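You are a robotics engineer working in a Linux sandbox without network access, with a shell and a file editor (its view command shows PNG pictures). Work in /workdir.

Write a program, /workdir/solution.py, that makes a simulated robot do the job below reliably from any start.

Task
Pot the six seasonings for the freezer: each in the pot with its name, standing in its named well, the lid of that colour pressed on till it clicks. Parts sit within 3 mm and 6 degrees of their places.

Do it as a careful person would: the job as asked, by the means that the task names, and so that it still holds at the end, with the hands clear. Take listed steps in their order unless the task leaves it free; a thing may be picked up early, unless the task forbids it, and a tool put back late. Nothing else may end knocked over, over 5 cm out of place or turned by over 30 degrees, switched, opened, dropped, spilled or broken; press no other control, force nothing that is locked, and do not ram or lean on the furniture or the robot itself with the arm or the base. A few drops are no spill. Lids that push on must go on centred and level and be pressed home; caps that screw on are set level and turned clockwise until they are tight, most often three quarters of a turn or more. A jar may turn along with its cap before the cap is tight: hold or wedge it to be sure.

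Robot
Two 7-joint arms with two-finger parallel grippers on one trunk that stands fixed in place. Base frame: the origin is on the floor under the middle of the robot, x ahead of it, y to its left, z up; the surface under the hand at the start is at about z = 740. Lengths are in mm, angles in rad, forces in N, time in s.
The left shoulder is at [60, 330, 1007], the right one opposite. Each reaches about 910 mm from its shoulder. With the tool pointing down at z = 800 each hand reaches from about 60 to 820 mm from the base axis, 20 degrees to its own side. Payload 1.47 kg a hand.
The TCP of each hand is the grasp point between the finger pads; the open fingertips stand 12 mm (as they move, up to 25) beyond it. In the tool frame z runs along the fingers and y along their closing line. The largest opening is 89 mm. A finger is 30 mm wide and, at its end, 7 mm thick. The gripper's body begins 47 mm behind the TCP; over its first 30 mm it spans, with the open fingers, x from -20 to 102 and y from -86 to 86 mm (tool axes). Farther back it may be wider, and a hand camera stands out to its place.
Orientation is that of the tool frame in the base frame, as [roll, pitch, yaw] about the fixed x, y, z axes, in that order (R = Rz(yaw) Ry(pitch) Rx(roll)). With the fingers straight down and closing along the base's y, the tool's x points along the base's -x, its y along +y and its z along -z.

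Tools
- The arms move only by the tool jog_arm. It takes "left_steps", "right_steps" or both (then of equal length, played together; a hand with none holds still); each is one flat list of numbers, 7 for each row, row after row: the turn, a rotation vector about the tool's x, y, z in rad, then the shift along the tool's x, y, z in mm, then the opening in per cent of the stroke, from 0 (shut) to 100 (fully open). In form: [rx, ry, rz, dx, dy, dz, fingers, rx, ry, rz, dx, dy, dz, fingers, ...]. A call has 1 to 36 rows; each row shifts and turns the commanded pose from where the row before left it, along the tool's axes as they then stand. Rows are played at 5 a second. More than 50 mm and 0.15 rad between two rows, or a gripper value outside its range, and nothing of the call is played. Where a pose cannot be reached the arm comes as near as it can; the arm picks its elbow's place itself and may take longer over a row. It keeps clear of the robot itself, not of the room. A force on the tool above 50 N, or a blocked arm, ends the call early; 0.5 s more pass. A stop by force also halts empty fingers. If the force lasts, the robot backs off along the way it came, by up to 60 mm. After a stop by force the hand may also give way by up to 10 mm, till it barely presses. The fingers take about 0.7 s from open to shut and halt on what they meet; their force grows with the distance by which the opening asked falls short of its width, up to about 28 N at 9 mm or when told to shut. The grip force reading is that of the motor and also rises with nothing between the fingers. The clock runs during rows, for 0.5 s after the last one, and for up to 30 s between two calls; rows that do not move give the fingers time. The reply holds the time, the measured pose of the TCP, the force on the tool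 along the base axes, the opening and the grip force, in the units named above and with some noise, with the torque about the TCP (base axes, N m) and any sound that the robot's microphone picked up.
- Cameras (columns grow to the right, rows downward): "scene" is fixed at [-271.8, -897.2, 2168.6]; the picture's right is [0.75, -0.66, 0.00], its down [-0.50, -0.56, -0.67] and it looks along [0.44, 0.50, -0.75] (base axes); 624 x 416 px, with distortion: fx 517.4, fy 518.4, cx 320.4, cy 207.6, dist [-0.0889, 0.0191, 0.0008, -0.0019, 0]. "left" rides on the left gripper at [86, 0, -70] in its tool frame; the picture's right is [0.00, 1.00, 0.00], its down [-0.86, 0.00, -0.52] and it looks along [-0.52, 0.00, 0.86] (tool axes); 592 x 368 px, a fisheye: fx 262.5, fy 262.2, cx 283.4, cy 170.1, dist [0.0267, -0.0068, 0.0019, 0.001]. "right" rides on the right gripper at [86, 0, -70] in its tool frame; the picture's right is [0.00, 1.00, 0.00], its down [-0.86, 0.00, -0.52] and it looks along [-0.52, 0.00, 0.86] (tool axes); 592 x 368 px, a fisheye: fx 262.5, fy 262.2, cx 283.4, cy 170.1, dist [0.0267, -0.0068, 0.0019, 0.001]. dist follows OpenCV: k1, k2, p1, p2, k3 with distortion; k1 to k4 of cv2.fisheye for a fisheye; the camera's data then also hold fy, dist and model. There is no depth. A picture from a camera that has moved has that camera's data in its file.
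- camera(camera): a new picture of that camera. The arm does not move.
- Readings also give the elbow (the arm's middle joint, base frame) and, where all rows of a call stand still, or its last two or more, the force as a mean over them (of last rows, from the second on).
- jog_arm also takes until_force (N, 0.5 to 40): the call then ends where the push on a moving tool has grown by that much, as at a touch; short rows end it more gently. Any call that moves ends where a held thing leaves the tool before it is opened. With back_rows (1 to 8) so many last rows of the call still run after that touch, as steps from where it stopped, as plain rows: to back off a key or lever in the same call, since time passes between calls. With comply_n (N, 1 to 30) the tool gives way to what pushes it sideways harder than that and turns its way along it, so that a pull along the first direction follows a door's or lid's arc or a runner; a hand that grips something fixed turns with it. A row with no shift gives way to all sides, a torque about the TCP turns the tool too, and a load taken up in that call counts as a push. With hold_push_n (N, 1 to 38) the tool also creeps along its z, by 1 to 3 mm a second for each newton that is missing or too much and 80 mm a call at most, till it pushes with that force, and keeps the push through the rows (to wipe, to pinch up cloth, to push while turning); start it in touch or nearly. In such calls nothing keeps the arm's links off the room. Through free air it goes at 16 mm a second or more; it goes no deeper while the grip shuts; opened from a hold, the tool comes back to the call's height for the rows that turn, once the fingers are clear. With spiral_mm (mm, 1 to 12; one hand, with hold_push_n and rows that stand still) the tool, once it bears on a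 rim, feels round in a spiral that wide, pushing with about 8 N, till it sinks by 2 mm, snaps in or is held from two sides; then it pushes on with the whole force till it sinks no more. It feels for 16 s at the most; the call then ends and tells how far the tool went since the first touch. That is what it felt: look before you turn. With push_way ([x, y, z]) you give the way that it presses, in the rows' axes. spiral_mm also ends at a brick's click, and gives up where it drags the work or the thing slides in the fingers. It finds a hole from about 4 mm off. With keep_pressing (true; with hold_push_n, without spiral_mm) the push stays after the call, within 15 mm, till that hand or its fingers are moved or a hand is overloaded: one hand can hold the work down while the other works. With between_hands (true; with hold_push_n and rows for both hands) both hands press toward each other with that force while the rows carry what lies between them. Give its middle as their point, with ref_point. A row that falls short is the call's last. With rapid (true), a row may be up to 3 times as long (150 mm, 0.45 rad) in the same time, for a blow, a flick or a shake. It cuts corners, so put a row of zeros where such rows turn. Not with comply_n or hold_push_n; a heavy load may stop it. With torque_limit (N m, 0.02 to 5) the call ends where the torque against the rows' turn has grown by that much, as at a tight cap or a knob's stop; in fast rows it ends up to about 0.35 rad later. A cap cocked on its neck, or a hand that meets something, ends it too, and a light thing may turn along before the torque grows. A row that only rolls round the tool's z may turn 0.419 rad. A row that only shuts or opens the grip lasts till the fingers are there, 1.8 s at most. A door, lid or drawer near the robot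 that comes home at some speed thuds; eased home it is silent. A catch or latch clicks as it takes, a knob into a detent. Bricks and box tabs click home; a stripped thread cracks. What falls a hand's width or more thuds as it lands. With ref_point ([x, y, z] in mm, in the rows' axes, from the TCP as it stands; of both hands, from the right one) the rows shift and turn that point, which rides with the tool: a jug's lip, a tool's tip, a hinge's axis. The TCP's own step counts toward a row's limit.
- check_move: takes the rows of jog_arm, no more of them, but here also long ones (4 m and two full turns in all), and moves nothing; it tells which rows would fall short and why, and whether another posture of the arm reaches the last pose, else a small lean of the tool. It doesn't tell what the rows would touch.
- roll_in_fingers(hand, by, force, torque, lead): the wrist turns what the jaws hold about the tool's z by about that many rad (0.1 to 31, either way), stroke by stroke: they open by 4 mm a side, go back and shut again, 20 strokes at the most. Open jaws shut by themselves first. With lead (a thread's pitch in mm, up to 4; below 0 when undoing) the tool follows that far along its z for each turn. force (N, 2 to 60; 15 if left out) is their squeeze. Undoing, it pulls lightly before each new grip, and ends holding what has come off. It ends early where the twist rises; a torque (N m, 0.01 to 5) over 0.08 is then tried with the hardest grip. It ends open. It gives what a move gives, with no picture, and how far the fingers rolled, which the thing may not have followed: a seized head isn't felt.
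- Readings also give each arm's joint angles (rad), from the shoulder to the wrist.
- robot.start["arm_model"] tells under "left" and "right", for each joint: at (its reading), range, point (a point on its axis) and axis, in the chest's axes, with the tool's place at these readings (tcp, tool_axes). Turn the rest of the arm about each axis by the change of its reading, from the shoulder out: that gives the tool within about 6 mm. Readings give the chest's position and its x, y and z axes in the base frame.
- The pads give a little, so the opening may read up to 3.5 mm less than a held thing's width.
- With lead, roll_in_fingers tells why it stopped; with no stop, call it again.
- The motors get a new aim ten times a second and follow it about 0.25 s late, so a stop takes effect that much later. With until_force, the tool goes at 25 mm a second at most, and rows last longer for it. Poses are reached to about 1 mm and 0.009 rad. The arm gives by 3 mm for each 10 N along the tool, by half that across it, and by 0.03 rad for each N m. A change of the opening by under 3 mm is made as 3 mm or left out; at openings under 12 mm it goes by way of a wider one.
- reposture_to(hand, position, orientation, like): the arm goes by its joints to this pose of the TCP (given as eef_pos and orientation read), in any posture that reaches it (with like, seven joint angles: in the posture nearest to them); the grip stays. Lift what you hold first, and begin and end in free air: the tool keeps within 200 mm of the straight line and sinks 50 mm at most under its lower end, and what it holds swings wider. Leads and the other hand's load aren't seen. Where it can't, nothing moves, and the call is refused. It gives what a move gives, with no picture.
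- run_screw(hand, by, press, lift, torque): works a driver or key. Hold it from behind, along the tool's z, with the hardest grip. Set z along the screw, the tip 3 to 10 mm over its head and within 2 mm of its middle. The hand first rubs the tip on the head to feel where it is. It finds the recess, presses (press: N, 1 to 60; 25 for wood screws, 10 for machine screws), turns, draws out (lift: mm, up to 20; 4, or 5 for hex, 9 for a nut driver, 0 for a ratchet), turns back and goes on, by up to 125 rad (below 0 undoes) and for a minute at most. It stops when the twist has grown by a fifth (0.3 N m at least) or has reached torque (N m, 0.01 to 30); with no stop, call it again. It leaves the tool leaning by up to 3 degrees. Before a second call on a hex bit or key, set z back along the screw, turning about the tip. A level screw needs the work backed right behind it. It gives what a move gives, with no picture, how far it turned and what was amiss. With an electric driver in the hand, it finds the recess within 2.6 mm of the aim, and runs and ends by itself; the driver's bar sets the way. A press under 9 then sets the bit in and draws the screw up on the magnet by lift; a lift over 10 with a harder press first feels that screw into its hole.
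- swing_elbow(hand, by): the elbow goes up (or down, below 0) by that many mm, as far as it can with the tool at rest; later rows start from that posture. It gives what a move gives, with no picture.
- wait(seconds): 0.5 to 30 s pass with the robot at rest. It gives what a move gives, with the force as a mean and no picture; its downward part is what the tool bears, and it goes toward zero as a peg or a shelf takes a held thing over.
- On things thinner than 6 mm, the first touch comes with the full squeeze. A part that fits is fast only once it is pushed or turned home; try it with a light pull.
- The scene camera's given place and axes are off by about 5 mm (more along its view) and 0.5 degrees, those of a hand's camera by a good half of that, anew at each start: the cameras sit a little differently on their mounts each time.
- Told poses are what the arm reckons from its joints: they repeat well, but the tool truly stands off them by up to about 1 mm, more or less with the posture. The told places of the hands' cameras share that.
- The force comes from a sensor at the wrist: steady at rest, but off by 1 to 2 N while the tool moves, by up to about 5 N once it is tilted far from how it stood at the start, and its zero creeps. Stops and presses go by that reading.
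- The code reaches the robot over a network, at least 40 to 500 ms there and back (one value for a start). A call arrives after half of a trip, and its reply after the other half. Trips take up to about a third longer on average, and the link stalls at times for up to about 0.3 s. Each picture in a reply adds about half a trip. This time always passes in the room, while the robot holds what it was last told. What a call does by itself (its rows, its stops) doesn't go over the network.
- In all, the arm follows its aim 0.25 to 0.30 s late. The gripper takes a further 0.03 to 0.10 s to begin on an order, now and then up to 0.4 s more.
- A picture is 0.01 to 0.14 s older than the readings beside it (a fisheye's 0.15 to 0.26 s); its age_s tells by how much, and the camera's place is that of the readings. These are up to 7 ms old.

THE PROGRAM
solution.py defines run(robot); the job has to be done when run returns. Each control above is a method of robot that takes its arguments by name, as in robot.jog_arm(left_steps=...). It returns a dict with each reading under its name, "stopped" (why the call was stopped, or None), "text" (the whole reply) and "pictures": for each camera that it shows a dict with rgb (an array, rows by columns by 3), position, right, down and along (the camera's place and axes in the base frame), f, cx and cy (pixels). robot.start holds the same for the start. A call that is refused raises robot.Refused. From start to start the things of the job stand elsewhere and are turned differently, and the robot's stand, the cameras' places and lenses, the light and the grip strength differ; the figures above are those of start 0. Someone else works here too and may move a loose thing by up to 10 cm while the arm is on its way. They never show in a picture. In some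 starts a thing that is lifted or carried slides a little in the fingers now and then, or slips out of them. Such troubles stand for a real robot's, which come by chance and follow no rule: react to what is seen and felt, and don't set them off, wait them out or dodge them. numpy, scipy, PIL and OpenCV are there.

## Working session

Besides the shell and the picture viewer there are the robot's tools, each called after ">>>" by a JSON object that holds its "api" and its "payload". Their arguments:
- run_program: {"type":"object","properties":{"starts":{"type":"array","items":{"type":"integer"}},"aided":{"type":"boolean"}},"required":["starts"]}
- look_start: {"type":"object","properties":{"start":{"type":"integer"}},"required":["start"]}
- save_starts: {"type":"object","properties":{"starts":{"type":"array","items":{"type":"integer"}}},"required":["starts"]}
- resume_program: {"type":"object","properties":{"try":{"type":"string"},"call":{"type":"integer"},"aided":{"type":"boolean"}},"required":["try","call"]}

Start 0 reads:
t: 0.0
left_eef_pos: [460.3, 214.8, 1010.5]
left_orientation: [3.142, 0.0, -3.14]
left_contact_force: [0.0, 0.0, 0.0]
left_torque: [0.0, 0.0, 0.0]
left_width: 88.7
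left_grip_force: 0.0
left_joint angles: [1.356, -0.37, -0.942, 2.119, -0.312, 1.262, -2.595]
left_elbow: [84.9, 415.0, 1291.1]
right_eef_pos: [433.9, -161.5, 1050.6]
right_orientation: [3.141, 0.0, -3.142]
right_contact_force: [0.0, 0.0, 0.0]
right_torque: [0.0, 0.0, 0.0]
right_width: 88.7
right_grip_force: 0.1
right_joint angles: [1.492, -0.412, -0.89, 2.037, -0.323, 1.384, -2.433]
right_elbow: [93.8, -420.0, 1289.1]
chest position: [0.0, -0.0, 1007.0]
chest axes: [[1.0, 0.0004, 0.0], [-0.0004, 1.0, 0.0], [0.0, 0.0, 1.0]]
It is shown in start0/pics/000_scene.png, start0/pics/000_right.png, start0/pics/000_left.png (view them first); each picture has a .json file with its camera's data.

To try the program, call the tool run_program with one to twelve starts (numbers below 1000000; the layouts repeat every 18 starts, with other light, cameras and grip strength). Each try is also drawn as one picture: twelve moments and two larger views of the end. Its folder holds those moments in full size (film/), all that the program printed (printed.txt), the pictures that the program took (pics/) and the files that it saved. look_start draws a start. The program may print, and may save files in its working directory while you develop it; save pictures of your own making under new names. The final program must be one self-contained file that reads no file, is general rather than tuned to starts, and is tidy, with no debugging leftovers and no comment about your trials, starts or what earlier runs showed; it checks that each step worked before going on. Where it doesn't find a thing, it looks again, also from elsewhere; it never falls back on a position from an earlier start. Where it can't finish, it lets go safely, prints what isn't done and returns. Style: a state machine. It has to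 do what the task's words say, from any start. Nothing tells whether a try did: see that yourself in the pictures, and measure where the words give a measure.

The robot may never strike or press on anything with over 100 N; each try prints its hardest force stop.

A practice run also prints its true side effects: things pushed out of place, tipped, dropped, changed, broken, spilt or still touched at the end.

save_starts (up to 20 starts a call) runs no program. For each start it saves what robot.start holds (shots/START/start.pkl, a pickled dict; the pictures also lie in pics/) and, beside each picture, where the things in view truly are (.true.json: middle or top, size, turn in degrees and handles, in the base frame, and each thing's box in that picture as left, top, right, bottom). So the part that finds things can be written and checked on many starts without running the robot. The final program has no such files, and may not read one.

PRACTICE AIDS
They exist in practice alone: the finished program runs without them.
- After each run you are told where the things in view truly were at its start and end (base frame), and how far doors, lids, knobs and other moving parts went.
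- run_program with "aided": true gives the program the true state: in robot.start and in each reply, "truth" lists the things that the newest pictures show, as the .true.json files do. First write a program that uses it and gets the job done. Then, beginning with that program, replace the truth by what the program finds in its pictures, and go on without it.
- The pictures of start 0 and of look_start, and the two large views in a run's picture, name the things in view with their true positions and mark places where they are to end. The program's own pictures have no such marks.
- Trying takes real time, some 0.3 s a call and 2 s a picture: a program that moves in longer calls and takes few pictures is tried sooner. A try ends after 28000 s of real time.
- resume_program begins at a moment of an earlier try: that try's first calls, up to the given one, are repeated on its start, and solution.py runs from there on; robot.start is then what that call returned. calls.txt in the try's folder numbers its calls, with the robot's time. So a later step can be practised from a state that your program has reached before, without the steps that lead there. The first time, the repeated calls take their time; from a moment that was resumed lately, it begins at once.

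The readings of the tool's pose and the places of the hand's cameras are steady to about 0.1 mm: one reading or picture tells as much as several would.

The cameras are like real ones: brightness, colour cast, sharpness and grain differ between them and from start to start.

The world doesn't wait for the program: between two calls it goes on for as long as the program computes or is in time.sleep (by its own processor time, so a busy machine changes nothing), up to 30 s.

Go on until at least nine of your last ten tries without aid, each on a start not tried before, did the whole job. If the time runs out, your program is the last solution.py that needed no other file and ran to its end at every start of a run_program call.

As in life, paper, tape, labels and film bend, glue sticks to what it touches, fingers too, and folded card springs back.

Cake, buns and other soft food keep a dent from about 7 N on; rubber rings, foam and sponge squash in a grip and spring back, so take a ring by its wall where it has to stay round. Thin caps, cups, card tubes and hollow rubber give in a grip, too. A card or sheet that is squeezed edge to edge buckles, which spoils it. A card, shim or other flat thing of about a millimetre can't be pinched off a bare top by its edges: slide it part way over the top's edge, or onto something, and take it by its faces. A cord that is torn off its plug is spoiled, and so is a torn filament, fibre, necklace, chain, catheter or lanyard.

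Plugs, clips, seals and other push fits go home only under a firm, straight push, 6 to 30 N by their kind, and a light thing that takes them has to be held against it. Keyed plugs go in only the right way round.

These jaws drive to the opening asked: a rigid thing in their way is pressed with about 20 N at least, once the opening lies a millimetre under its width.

```bash
cd /workdir; ls -laR . | head -50; cat start0/pics/*.json; nproc; free -g; python3 -c "import cv2, scipy, numpy; print(cv2.__version__, scipy.__version__, numpy.__version__)"
```

```text
.:
total 16
drwxr-xr-x  4 agent agent 4096 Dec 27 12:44 .
drwxr-xr-x 22 root  root  4096 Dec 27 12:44 ..
drwxr-xr-x  2 agent agent 4096 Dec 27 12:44 pics
drwxr-xr-x  3 agent agent 4096 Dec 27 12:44 start0

./pics:
total 8
drwxr-xr-x 2 agent agent 4096 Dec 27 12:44 .
drwxr-xr-x 4 agent agent 4096 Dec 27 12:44 ..

./start0:
total 12
drwxr-xr-x 3 agent agent 4096 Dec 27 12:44 .
drwxr-xr-x 4 agent agent 4096 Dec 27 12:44 ..
drwxr-xr-x 2 agent agent 4096 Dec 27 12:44 pics

./start0/pics:
total 992
drwxr-xr-x 2 agent agent   4096 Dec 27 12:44 .
drwxr-xr-x 3 agent agent   4096 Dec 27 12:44 ..
-rw-r--r-- 1 agent agent    269 Jan  1  1970 000_left.json
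-rw-r--r-- 1 agent agent 299920 Jan  1  1970 000_left.png
-rw-r--r-- 1 agent agent    269 Jan  1  1970 000_right.json
-rw-r--r-- 1 agent agent 332292 Jan  1  1970 000_right.png
-rw-r--r-- 1 agent agent    277 Jan  1  1970 000_scene.json
-rw-r--r-- 1 agent agent 355888 Jan  1  1970 000_scene.png
{"position": [373.8, 215.4, 1081.6], "right": [-0.0016, 1.0, -0.0008], "down": [0.8556, 0.0018, 0.5178], "along": [0.5178, 0.0002, -0.8556], "f": 262.5, "cx": 283.4, "cy": 170.1, "fy": 262.2, "dist": [0.0267, -0.0068, 0.0019, 0.001], "model": "fisheye", "age_s": 0.258}{"position": [347.1, -162.0, 1120.9], "right": [0.0006, 1.0, -0.0004], "down": [0.8548, -0.0003, 0.519], "along": [0.519, -0.0007, -0.8548], "f": 262.5, "cx": 283.4, "cy": 170.1, "fy": 262.2, "dist": [0.0267, -0.0068, 0.0019, 0.001], "model": "fisheye", "age_s": 0.178}{"position": [-271.8, -897.2, 2168.6], "right": [0.7474, -0.6644, 0.0], "down": [-0.4955, -0.5575, -0.6661], "along": [0.4425, 0.4978, -0.7459], "f": 517.4, "cx": 320.4, "cy": 207.6, "fy": 518.4, "dist": [-0.0889, 0.0191, 0.0008, -0.0019, 0], "model": "radial", "age_s": 0.105}2
               total        used        free      shared  buff/cache   available
Mem:               3           0           3           0           0           3
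Swap:              0           0           0
4.12.0 1.16.1 2.3.5
```

View /workdir/start0/pics/000_scene.png

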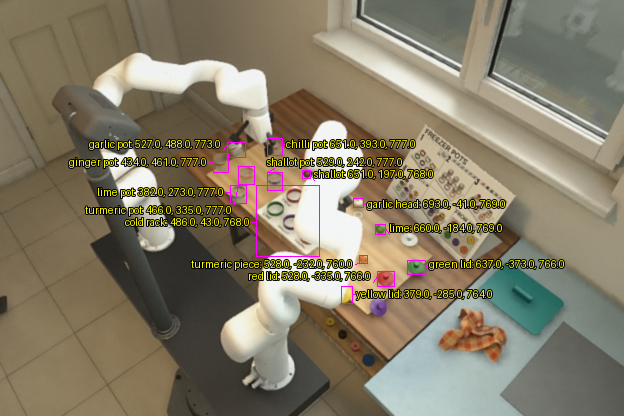

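View /workdir/start0/pics/000_right.png

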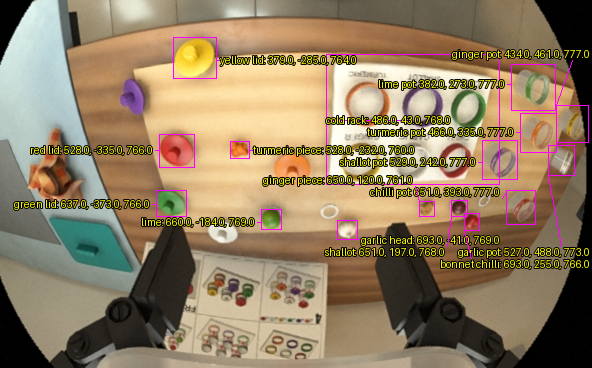

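View /workdir/start0/pics/000_left.png

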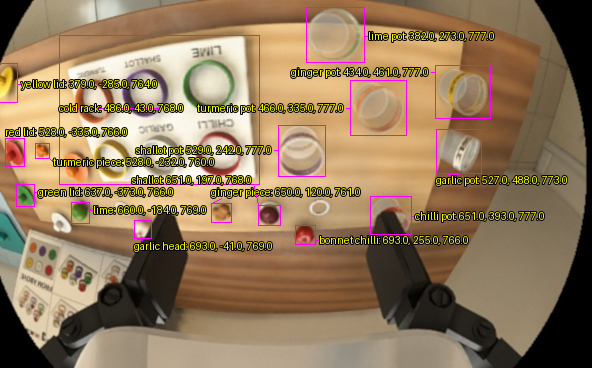

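>>> {"api": "save_starts", "payload": {"starts": [0,1,2,3,4,5,6,7,8,9,10,11,12,13,14,15,16,17]}}

```text
shots/0: start.pkl, pics/000_scene.true.json, pics/000_right.true.json, pics/000_left.true.json
shots/1: start.pkl, pics/000_scene.true.json, pics/000_right.true.json, pics/000_left.true.json
shots/2: start.pkl, pics/000_scene.true.json, pics/000_right.true.json, pics/000_left.true.json
shots/3: start.pkl, pics/000_scene.true.json, pics/000_right.true.json, pics/000_left.true.json
shots/4: start.pkl, pics/000_scene.true.json, pics/000_right.true.json, pics/000_left.true.json
shots/5: start.pkl, pics/000_scene.true.json, pics/000_right.true.json, pics/000_left.true.json
shots/6: start.pkl, pics/000_scene.true.json, pics/000_right.true.json, pics/000_left.true.json
shots/7: start.pkl, pics/000_scene.true.json, pics/000_right.true.json, pics/000_left.true.json
shots/8: start.pkl, pics/000_scene.true.json, pics/000_right.true.json, pics/000_left.true.json
shots/9: start.pkl, pics/000_scene.true.json, pics/000_right.true.json, pics/000_left.true.json
shots/10: start.pkl, pics/000_scene.true.json, pics/000_right.true.json, pics/000_left.true.json
shots/11: start.pkl, pics/000_scene.true.json, pics/000_right.true.json, pics/000_left.true.json
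shots/12: start.pkl, pics/000_scene.true.json, pics/000_right.true.json, pics/000_left.true.json
shots/13: start.pkl, pics/000_scene.true.json, pics/000_right.true.json, pics/000_left.true.json
shots/14: start.pkl, pics/000_scene.true.json, pics/000_right.true.json, pics/000_left.true.json
shots/15: start.pkl, pics/000_scene.true.json, pics/000_right.true.json, pics/000_left.true.json
shots/16: start.pkl, pics/000_scene.true.json, pics/000_right.true.json, pics/000_left.true.json
shots/17: start.pkl, pics/000_scene.true.json, pics/000_right.true.json, pics/000_left.true.json
```

```bash
cd /workdir; ls -R shots/0; cat shots/0/pics/000_right.true.json; echo; cat shots/0/pics/000_scene.true.json; echo; python3 -c "
import pickle
d=pickle.load(open('shots/0/start.pkl','rb'))
for k,v in d.items():
    if k=='pictures':
        for c,p in v.items(): print(c,{a:(b.shape if hasattr(b,'shape') else b) for a,b in p.items()})
    else: print(k,repr(v))
"
```

```text
shots/0:
pics
start.pkl

shots/0/pics:
000_left.json
000_left.png
000_left.true.json
000_right.json
000_right.png
000_right.true.json
000_scene.json
000_scene.png
000_scene.true.json
{"time_s": 0.0, "things": [{"name": "cold rack", "centre": [486.0, 43.0, 768.0], "size": [270.0, 196.0, 32.0], "yaw": -88.0, "tilt": 0, "foot_top_z": [752.0, 784.0], "box": [326, 54, 499, 184]}, {"name": "chilli pot", "centre": [651.0, 393.0, 777.0], "size": [56.0, 56.0, 50.0], "yaw": 115.0, "tilt": 0, "foot_top_z": [752.0, 802.0], "box": [506, 190, 535, 224]}, {"name": "garlic head", "centre": [693.0, -41.0, 769.0], "size": [35.0, 35.0, 34.0], "yaw": -105.0, "tilt": 0, "foot_top_z": [752.0, 786.0], "box": [337, 220, 357, 239]}, {"name": "ginger pot", "centre": [434.0, 461.0, 777.0], "size": [56.0, 56.0, 50.0], "yaw": 81.0, "tilt": 0, "foot_top_z":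 [752.0, 802.0], "box": [556, 105, 588, 142]}, {"name": "garlic pot", "centre": [527.0, 488.0, 773.0], "size": [56.0, 56.0, 50.0], "yaw": 81.0, "tilt": 29, "foot_top_z": [736.0, 811.0], "box": [548, 145, 574, 175]}, {"name": "ginger piece", "centre": [650.0, 120.0, 761.0], "size": [33.0, 34.0, 21.0], "yaw": -37.0, "tilt": 12, "foot_top_z": [746.0, 777.0], "box": [419, 201, 434, 216]}, {"name": "lime pot", "centre": [382.0, 273.0, 777.0], "size": [56.0, 56.0, 50.0], "yaw": -155.0, "tilt": 0, "foot_top_z": [752.0, 802.0], "box": [511, 64, 555, 110]}, {"name": "shallot pot", "centre": [529.0, 242.0, 777.0], "size": [56.0, 56.0, 50.0], "yaw": 22.0, "tilt": 0, "foot_top_z": [752.0, 802.0], "box": [482, 140, 517, 179]}, {"name": "bonnet chilli", "centre": [693.0, 255.0, 766.0], "size": [34.0, 34.0, 27.0], "yaw": 27.0, "tilt": 0, "foot_top_z": [752.0, 779.0], "box": [464, 213, 479, 230]}, {"name": "shallot", "centre": [651.0, 197.0, 768.0], "size": [33.0, 33.0, 33.0], "yaw": 11.0, "tilt": 11, "foot_top_z": [747.0, 789.0], "box": [451, 200, 467, 216]}, {"name": "turmeric pot", "centre": [466.0, 335.0, 777.0], "size": [56.0, 56.0, 50.0], "yaw": 173.0, "tilt": 0, "foot_top_z": [752.0, 802.0], "box": [520, 113, 556, 152]}, {"name": "turmeric piece", "centre": [528.0, -232.0, 760.0], "size": [30.0, 32.0, 17.0], "yaw": 125.0, "tilt": 4, "foot_top_z": [750.0, 771.0], "box": [230, 141, 249, 158]}, {"name": "lime", "centre": [660.0, -184.0, 769.0], "size": [36.0, 35.0, 34.0], "yaw": -12.0, "tilt": 10, "foot_top_z": [749.0, 789.0], "box": [261, 209, 281, 229]}, {"name": "red lid", "centre": [528.0, -335.0, 766.0], "size": [58.0, 58.0, 28.0], "yaw": -146.0, "tilt": 0, "foot_top_z": [752.0, 780.0], "box": [159, 134, 194, 167]}, {"name": "yellow lid", "centre": [379.0, -285.0, 764.0], "size":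 [58.0, 58.0, 28.0], "yaw": 170.0, "tilt": 33, "foot_top_z": [734.0, 794.0], "box": [173, 37, 216, 78]}, {"name": "green lid", "centre": [637.0, -373.0, 766.0], "size": [58.0, 58.0, 28.0], "yaw": 158.0, "tilt": 0, "foot_top_z": [752.0, 780.0], "box": [156, 190, 186, 216]}]}
{"time_s": 0.0, "things": [{"name": "cold rack", "centre": [486.0, 43.0, 768.0], "size": [270.0, 196.0, 32.0], "yaw": -88.0, "tilt": 0, "foot_top_z": [752.0, 784.0], "box": [256, 185, 319, 256]}, {"name": "chilli pot", "centre": [651.0, 393.0, 777.0], "size": [56.0, 56.0, 50.0], "yaw": 115.0, "tilt": 0, "foot_top_z": [752.0, 802.0], "box": [267, 138, 282, 155]}, {"name": "garlic head", "centre": [693.0, -41.0, 769.0], "size": [35.0, 35.0, 34.0], "yaw": -105.0, "tilt": 0, "foot_top_z": [752.0, 786.0], "box": [353, 198, 363, 207]}, {"name": "ginger pot", "centre": [434.0, 461.0, 777.0], "size": [56.0, 56.0, 50.0], "yaw": 81.0, "tilt": 0, "foot_top_z": [752.0, 802.0], "box": [213, 153, 228, 172]}, {"name": "garlic pot", "centre": [527.0, 488.0, 773.0], "size": [56.0, 56.0, 50.0], "yaw": 81.0, "tilt": 29, "foot_top_z": [736.0, 811.0], "box": [227, 142, 245, 157]}, {"name": "ginger piece", "centre": [650.0, 120.0, 761.0], "size": [33.0, 34.0, 21.0], "yaw": -37.0, "tilt": 12, "foot_top_z": [746.0, 777.0]}, {"name": "lime pot", "centre": [382.0, 273.0, 777.0], "size": [56.0, 56.0, 50.0], "yaw": -155.0, "tilt": 0, "foot_top_z": [752.0, 802.0], "box": [230, 185, 246, 203]}, {"name": "shallot pot", "centre": [529.0, 242.0, 777.0], "size": [56.0, 56.0, 50.0], "yaw": 22.0, "tilt": 0, "foot_top_z": [752.0, 802.0], "box": [267, 172, 282, 190]}, {"name": "bonnet chilli", "centre": [693.0, 255.0, 766.0], "size": [34.0, 34.0, 27.0], "yaw": 27.0, "tilt": 0, "foot_top_z": [752.0, 779.0]}, {"name": "shallot", "centre": [651.0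, 197.0, 768.0], "size": [33.0, 33.0, 33.0], "yaw": 11.0, "tilt": 11, "foot_top_z": [747.0, 789.0], "box": [302, 170, 310, 178]}, {"name": "turmeric pot", "centre": [466.0, 335.0, 777.0], "size": [56.0, 56.0, 50.0], "yaw": 173.0, "tilt": 0, "foot_top_z": [752.0, 802.0], "box": [238, 166, 254, 184]}, {"name": "turmeric piece", "centre": [528.0, -232.0, 760.0], "size": [30.0, 32.0, 17.0], "yaw": 125.0, "tilt": 4, "foot_top_z": [750.0, 771.0], "box": [359, 255, 367, 263]}, {"name": "lime", "centre": [660.0, -184.0, 769.0], "size": [36.0, 35.0, 34.0], "yaw": -12.0, "tilt": 10, "foot_top_z": [749.0, 789.0], "box": [375, 224, 385, 234]}, {"name": "red lid", "centre": [528.0, -335.0, 766.0], "size": [58.0, 58.0, 28.0], "yaw": -146.0, "tilt": 0, "foot_top_z": [752.0, 780.0], "box": [377, 271, 394, 286]}, {"name": "yellow lid", "centre": [379.0, -285.0, 764.0], "size": [58.0, 58.0, 28.0], "yaw": 170.0, "tilt": 33, "foot_top_z": [734.0, 794.0], "box": [341, 286, 352, 303]}, {"name": "green lid", "centre": [637.0, -373.0, 766.0], "size": [58.0, 58.0, 28.0], "yaw": 158.0, "tilt": 0, "foot_top_z": [752.0, 780.0], "box": [407, 260, 425, 274]}]}
stopped None
text 't: 0.0\nleft_eef_pos: [460.3, 214.8, 1010.5]\nleft_orientation: [3.142, 0.0, -3.14]\nleft_contact_force: [0.0, 0.0, 0.0]\nleft_torque: [0.0, 0.0, 0.0]\nleft_width: 88.7\nleft_grip_force: 0.0\nleft_joint angles: [1.356, -0.37, -0.942, 2.119, -0.312, 1.262, -2.595]\nleft_elbow: [84.9, 415.0, 1291.1]\nright_eef_pos: [433.9, -161.5, 1050.6]\nright_orientation: [3.141, 0.0, -3.142]\nright_contact_force: [0.0, 0.0, 0.0]\nright_torque: [0.0, 0.0, 0.0]\nright_width: 88.7\nright_grip_force: 0.1\nright_joint angles: [1.492, -0.412, -0.89, 2.037, -0.323, 1.384, -2.433]\nright_elbow: [93.8, -420.0, 1289.1]\nchest position: [0.0, -0.0, 1007.0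]\nchest axes: [[1.0, 0.0004, 0.0], [-0.0004, 1.0, 0.0], [0.0, 0.0, 1.0]]'
t 0.0
left_eef_pos [460.3, 214.8, 1010.5]
left_orientation [3.142, 0.0, -3.14]
left_contact_force [0.0, 0.0, 0.0]
left_torque [0.0, 0.0, 0.0]
left_width 88.7
left_grip_force 0.0
left_joint angles [1.356, -0.37, -0.942, 2.119, -0.312, 1.262, -2.595]
left_elbow [84.9, 415.0, 1291.1]
right_eef_pos [433.9, -161.5, 1050.6]
right_orientation [3.141, 0.0, -3.142]
right_contact_force [0.0, 0.0, 0.0]
right_torque [0.0, 0.0, 0.0]
right_width 88.7
right_grip_force 0.1
right_joint angles [1.492, -0.412, -0.89, 2.037, -0.323, 1.384, -2.433]
right_elbow [93.8, -420.0, 1289.1]
chest position [0.0, -0.0, 1007.0]
chest axes [[1.0, 0.0004, 0.0], [-0.0004, 1.0, 0.0], [0.0, 0.0, 1.0]]
scene {'position': (3,), 'right': (3,), 'down': (3,), 'along': (3,), 'f': 517.4, 'cx': 320.4, 'cy': 207.6, 'fy': 518.4, 'dist': (5,), 'model': 'radial', 'age_s': 0.105, 'rgb': (416, 624, 3)}
right {'position': (3,), 'right': (3,), 'down': (3,), 'along': (3,), 'f': 262.5, 'cx': 283.4, 'cy': 170.1, 'fy': 262.2, 'dist': (4,), 'model': 'fisheye', 'age_s': 0.178, 'rgb': (368, 592, 3)}
left {'position': (3,), 'right': (3,), 'down': (3,), 'along': (3,), 'f': 262.5, 'cx': 283.4, 'cy': 170.1, 'fy': 262.2, 'dist': (4,), 'model': 'fisheye', 'age_s': 0.258, 'rgb': (368, 592, 3)}
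arm_model {'left': {'at': [1.35577, -0.37036, -0.9423, 2.11883, -0.31206, 1.2624, -2.59583], 'range': [[-3.05433, 3.05433], [-2.02458, 2.05949], [-3.05433, 3.05433], [-0.05236, 3.15905], [-3.05433, 3.05433], [-1.65806, 3.10669], [-3.05433, 3.05433]], 'point': [[60.0, 330.0, 0.0], [60.0, 330.0, 0.0], [37.4, 433.6, 273.1], [85.0, 414.6, 284.3], [395.5, 254.1, 250.4], [395.5, 254.1, 250.4], [460.5, 214.7, 153.4]], 'axis': [[0.0, 0.0, -1.0], [0.977, 0.2134, 0.0], [0.0772, -0.3536, -0.9322], [0.4135, 0.8622, -0.2928], [-0.8146, 0.4939, 0.3041], [0.5184, 0.8552, -0.0004], [0.0007, 0.0001, 1.0]], 'slides': [False, False, False, False, False, False, False], 'tcp': [460.4, 214.7, 3.6], 'tool_axes': [[-1.0, -0.0009, 0.0007], [-0.0009, 1.0, -0.0001], [-0.0007, -0.0001, -1.0]]}, 'right': {'at': [1.49243, -0.41242, -0.89012, 2.0361, -0.32271, 1.38335, -2.43299], 'range': [[-3.05433, 3.05433], [-2.02458, 2.05949], [-3.05433, 3.05433], [-0.05236, 3.15905], [-3.05433, 3.05433], [-1.65806, 3.10669], [-3.05433, 3.05433]], 'point': [[60.0, -330.0, 0.0], [60.0, -330.0, 0.0], [50.8, -447.1, 268.4], [93.9, -420.1, 281.7], [375.9, -211.1, 290.3], [375.9, -211.1, 290.3], [433.8, -161.7, 193.4]], 'axis': [[0.0, 0.0, 1.0], [-0.9969, 0.0782, 0.0], [-0.0313, -0.3996, 0.9162], [-0.5718, 0.759, 0.3115], [0.7467, 0.6387, -0.1857], [-0.6501, 0.7599, -0.0002], [0.0007, 0.0003, -1.0]], 'slides': [False, False, False, False, False, False, False], 'tcp': [433.9, -161.6, 43.6], 'tool_axes': [[-1.0, 0.001, -0.0007], [0.001, 1.0, 0.0003], [0.0007, 0.0003, -1.0]]}}
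```

```bash
cd /workdir; mkdir -p tmp; cat > tmp/up.py <<'EOF'
import sys,cv2,pickle
s,cam=sys.argv[1],sys.argv[2]
d=pickle.load(open(f'shots/{s}/start.pkl','rb'))
im=d['pictures'][cam]['rgb'][:,:,::-1]
if len(sys.argv)>3:
    x0,y0,x1,y1=map(int,sys.argv[3:7]); im=im[y0:y1,x0:x1]
k=min(1500/im.shape[1],1000/im.shape[0])
cv2.imwrite(f'tmp/v_{cam}.png',cv2.resize(im,None,fx=k,fy=k,interpolation=cv2.INTER_CUBIC))
EOF
python3 tmp/up.py 0 right; python3 tmp/up.py 0 left;  python3 tmp/up.py 0 scene 180 80 560 360
```

```text
(no output)
```

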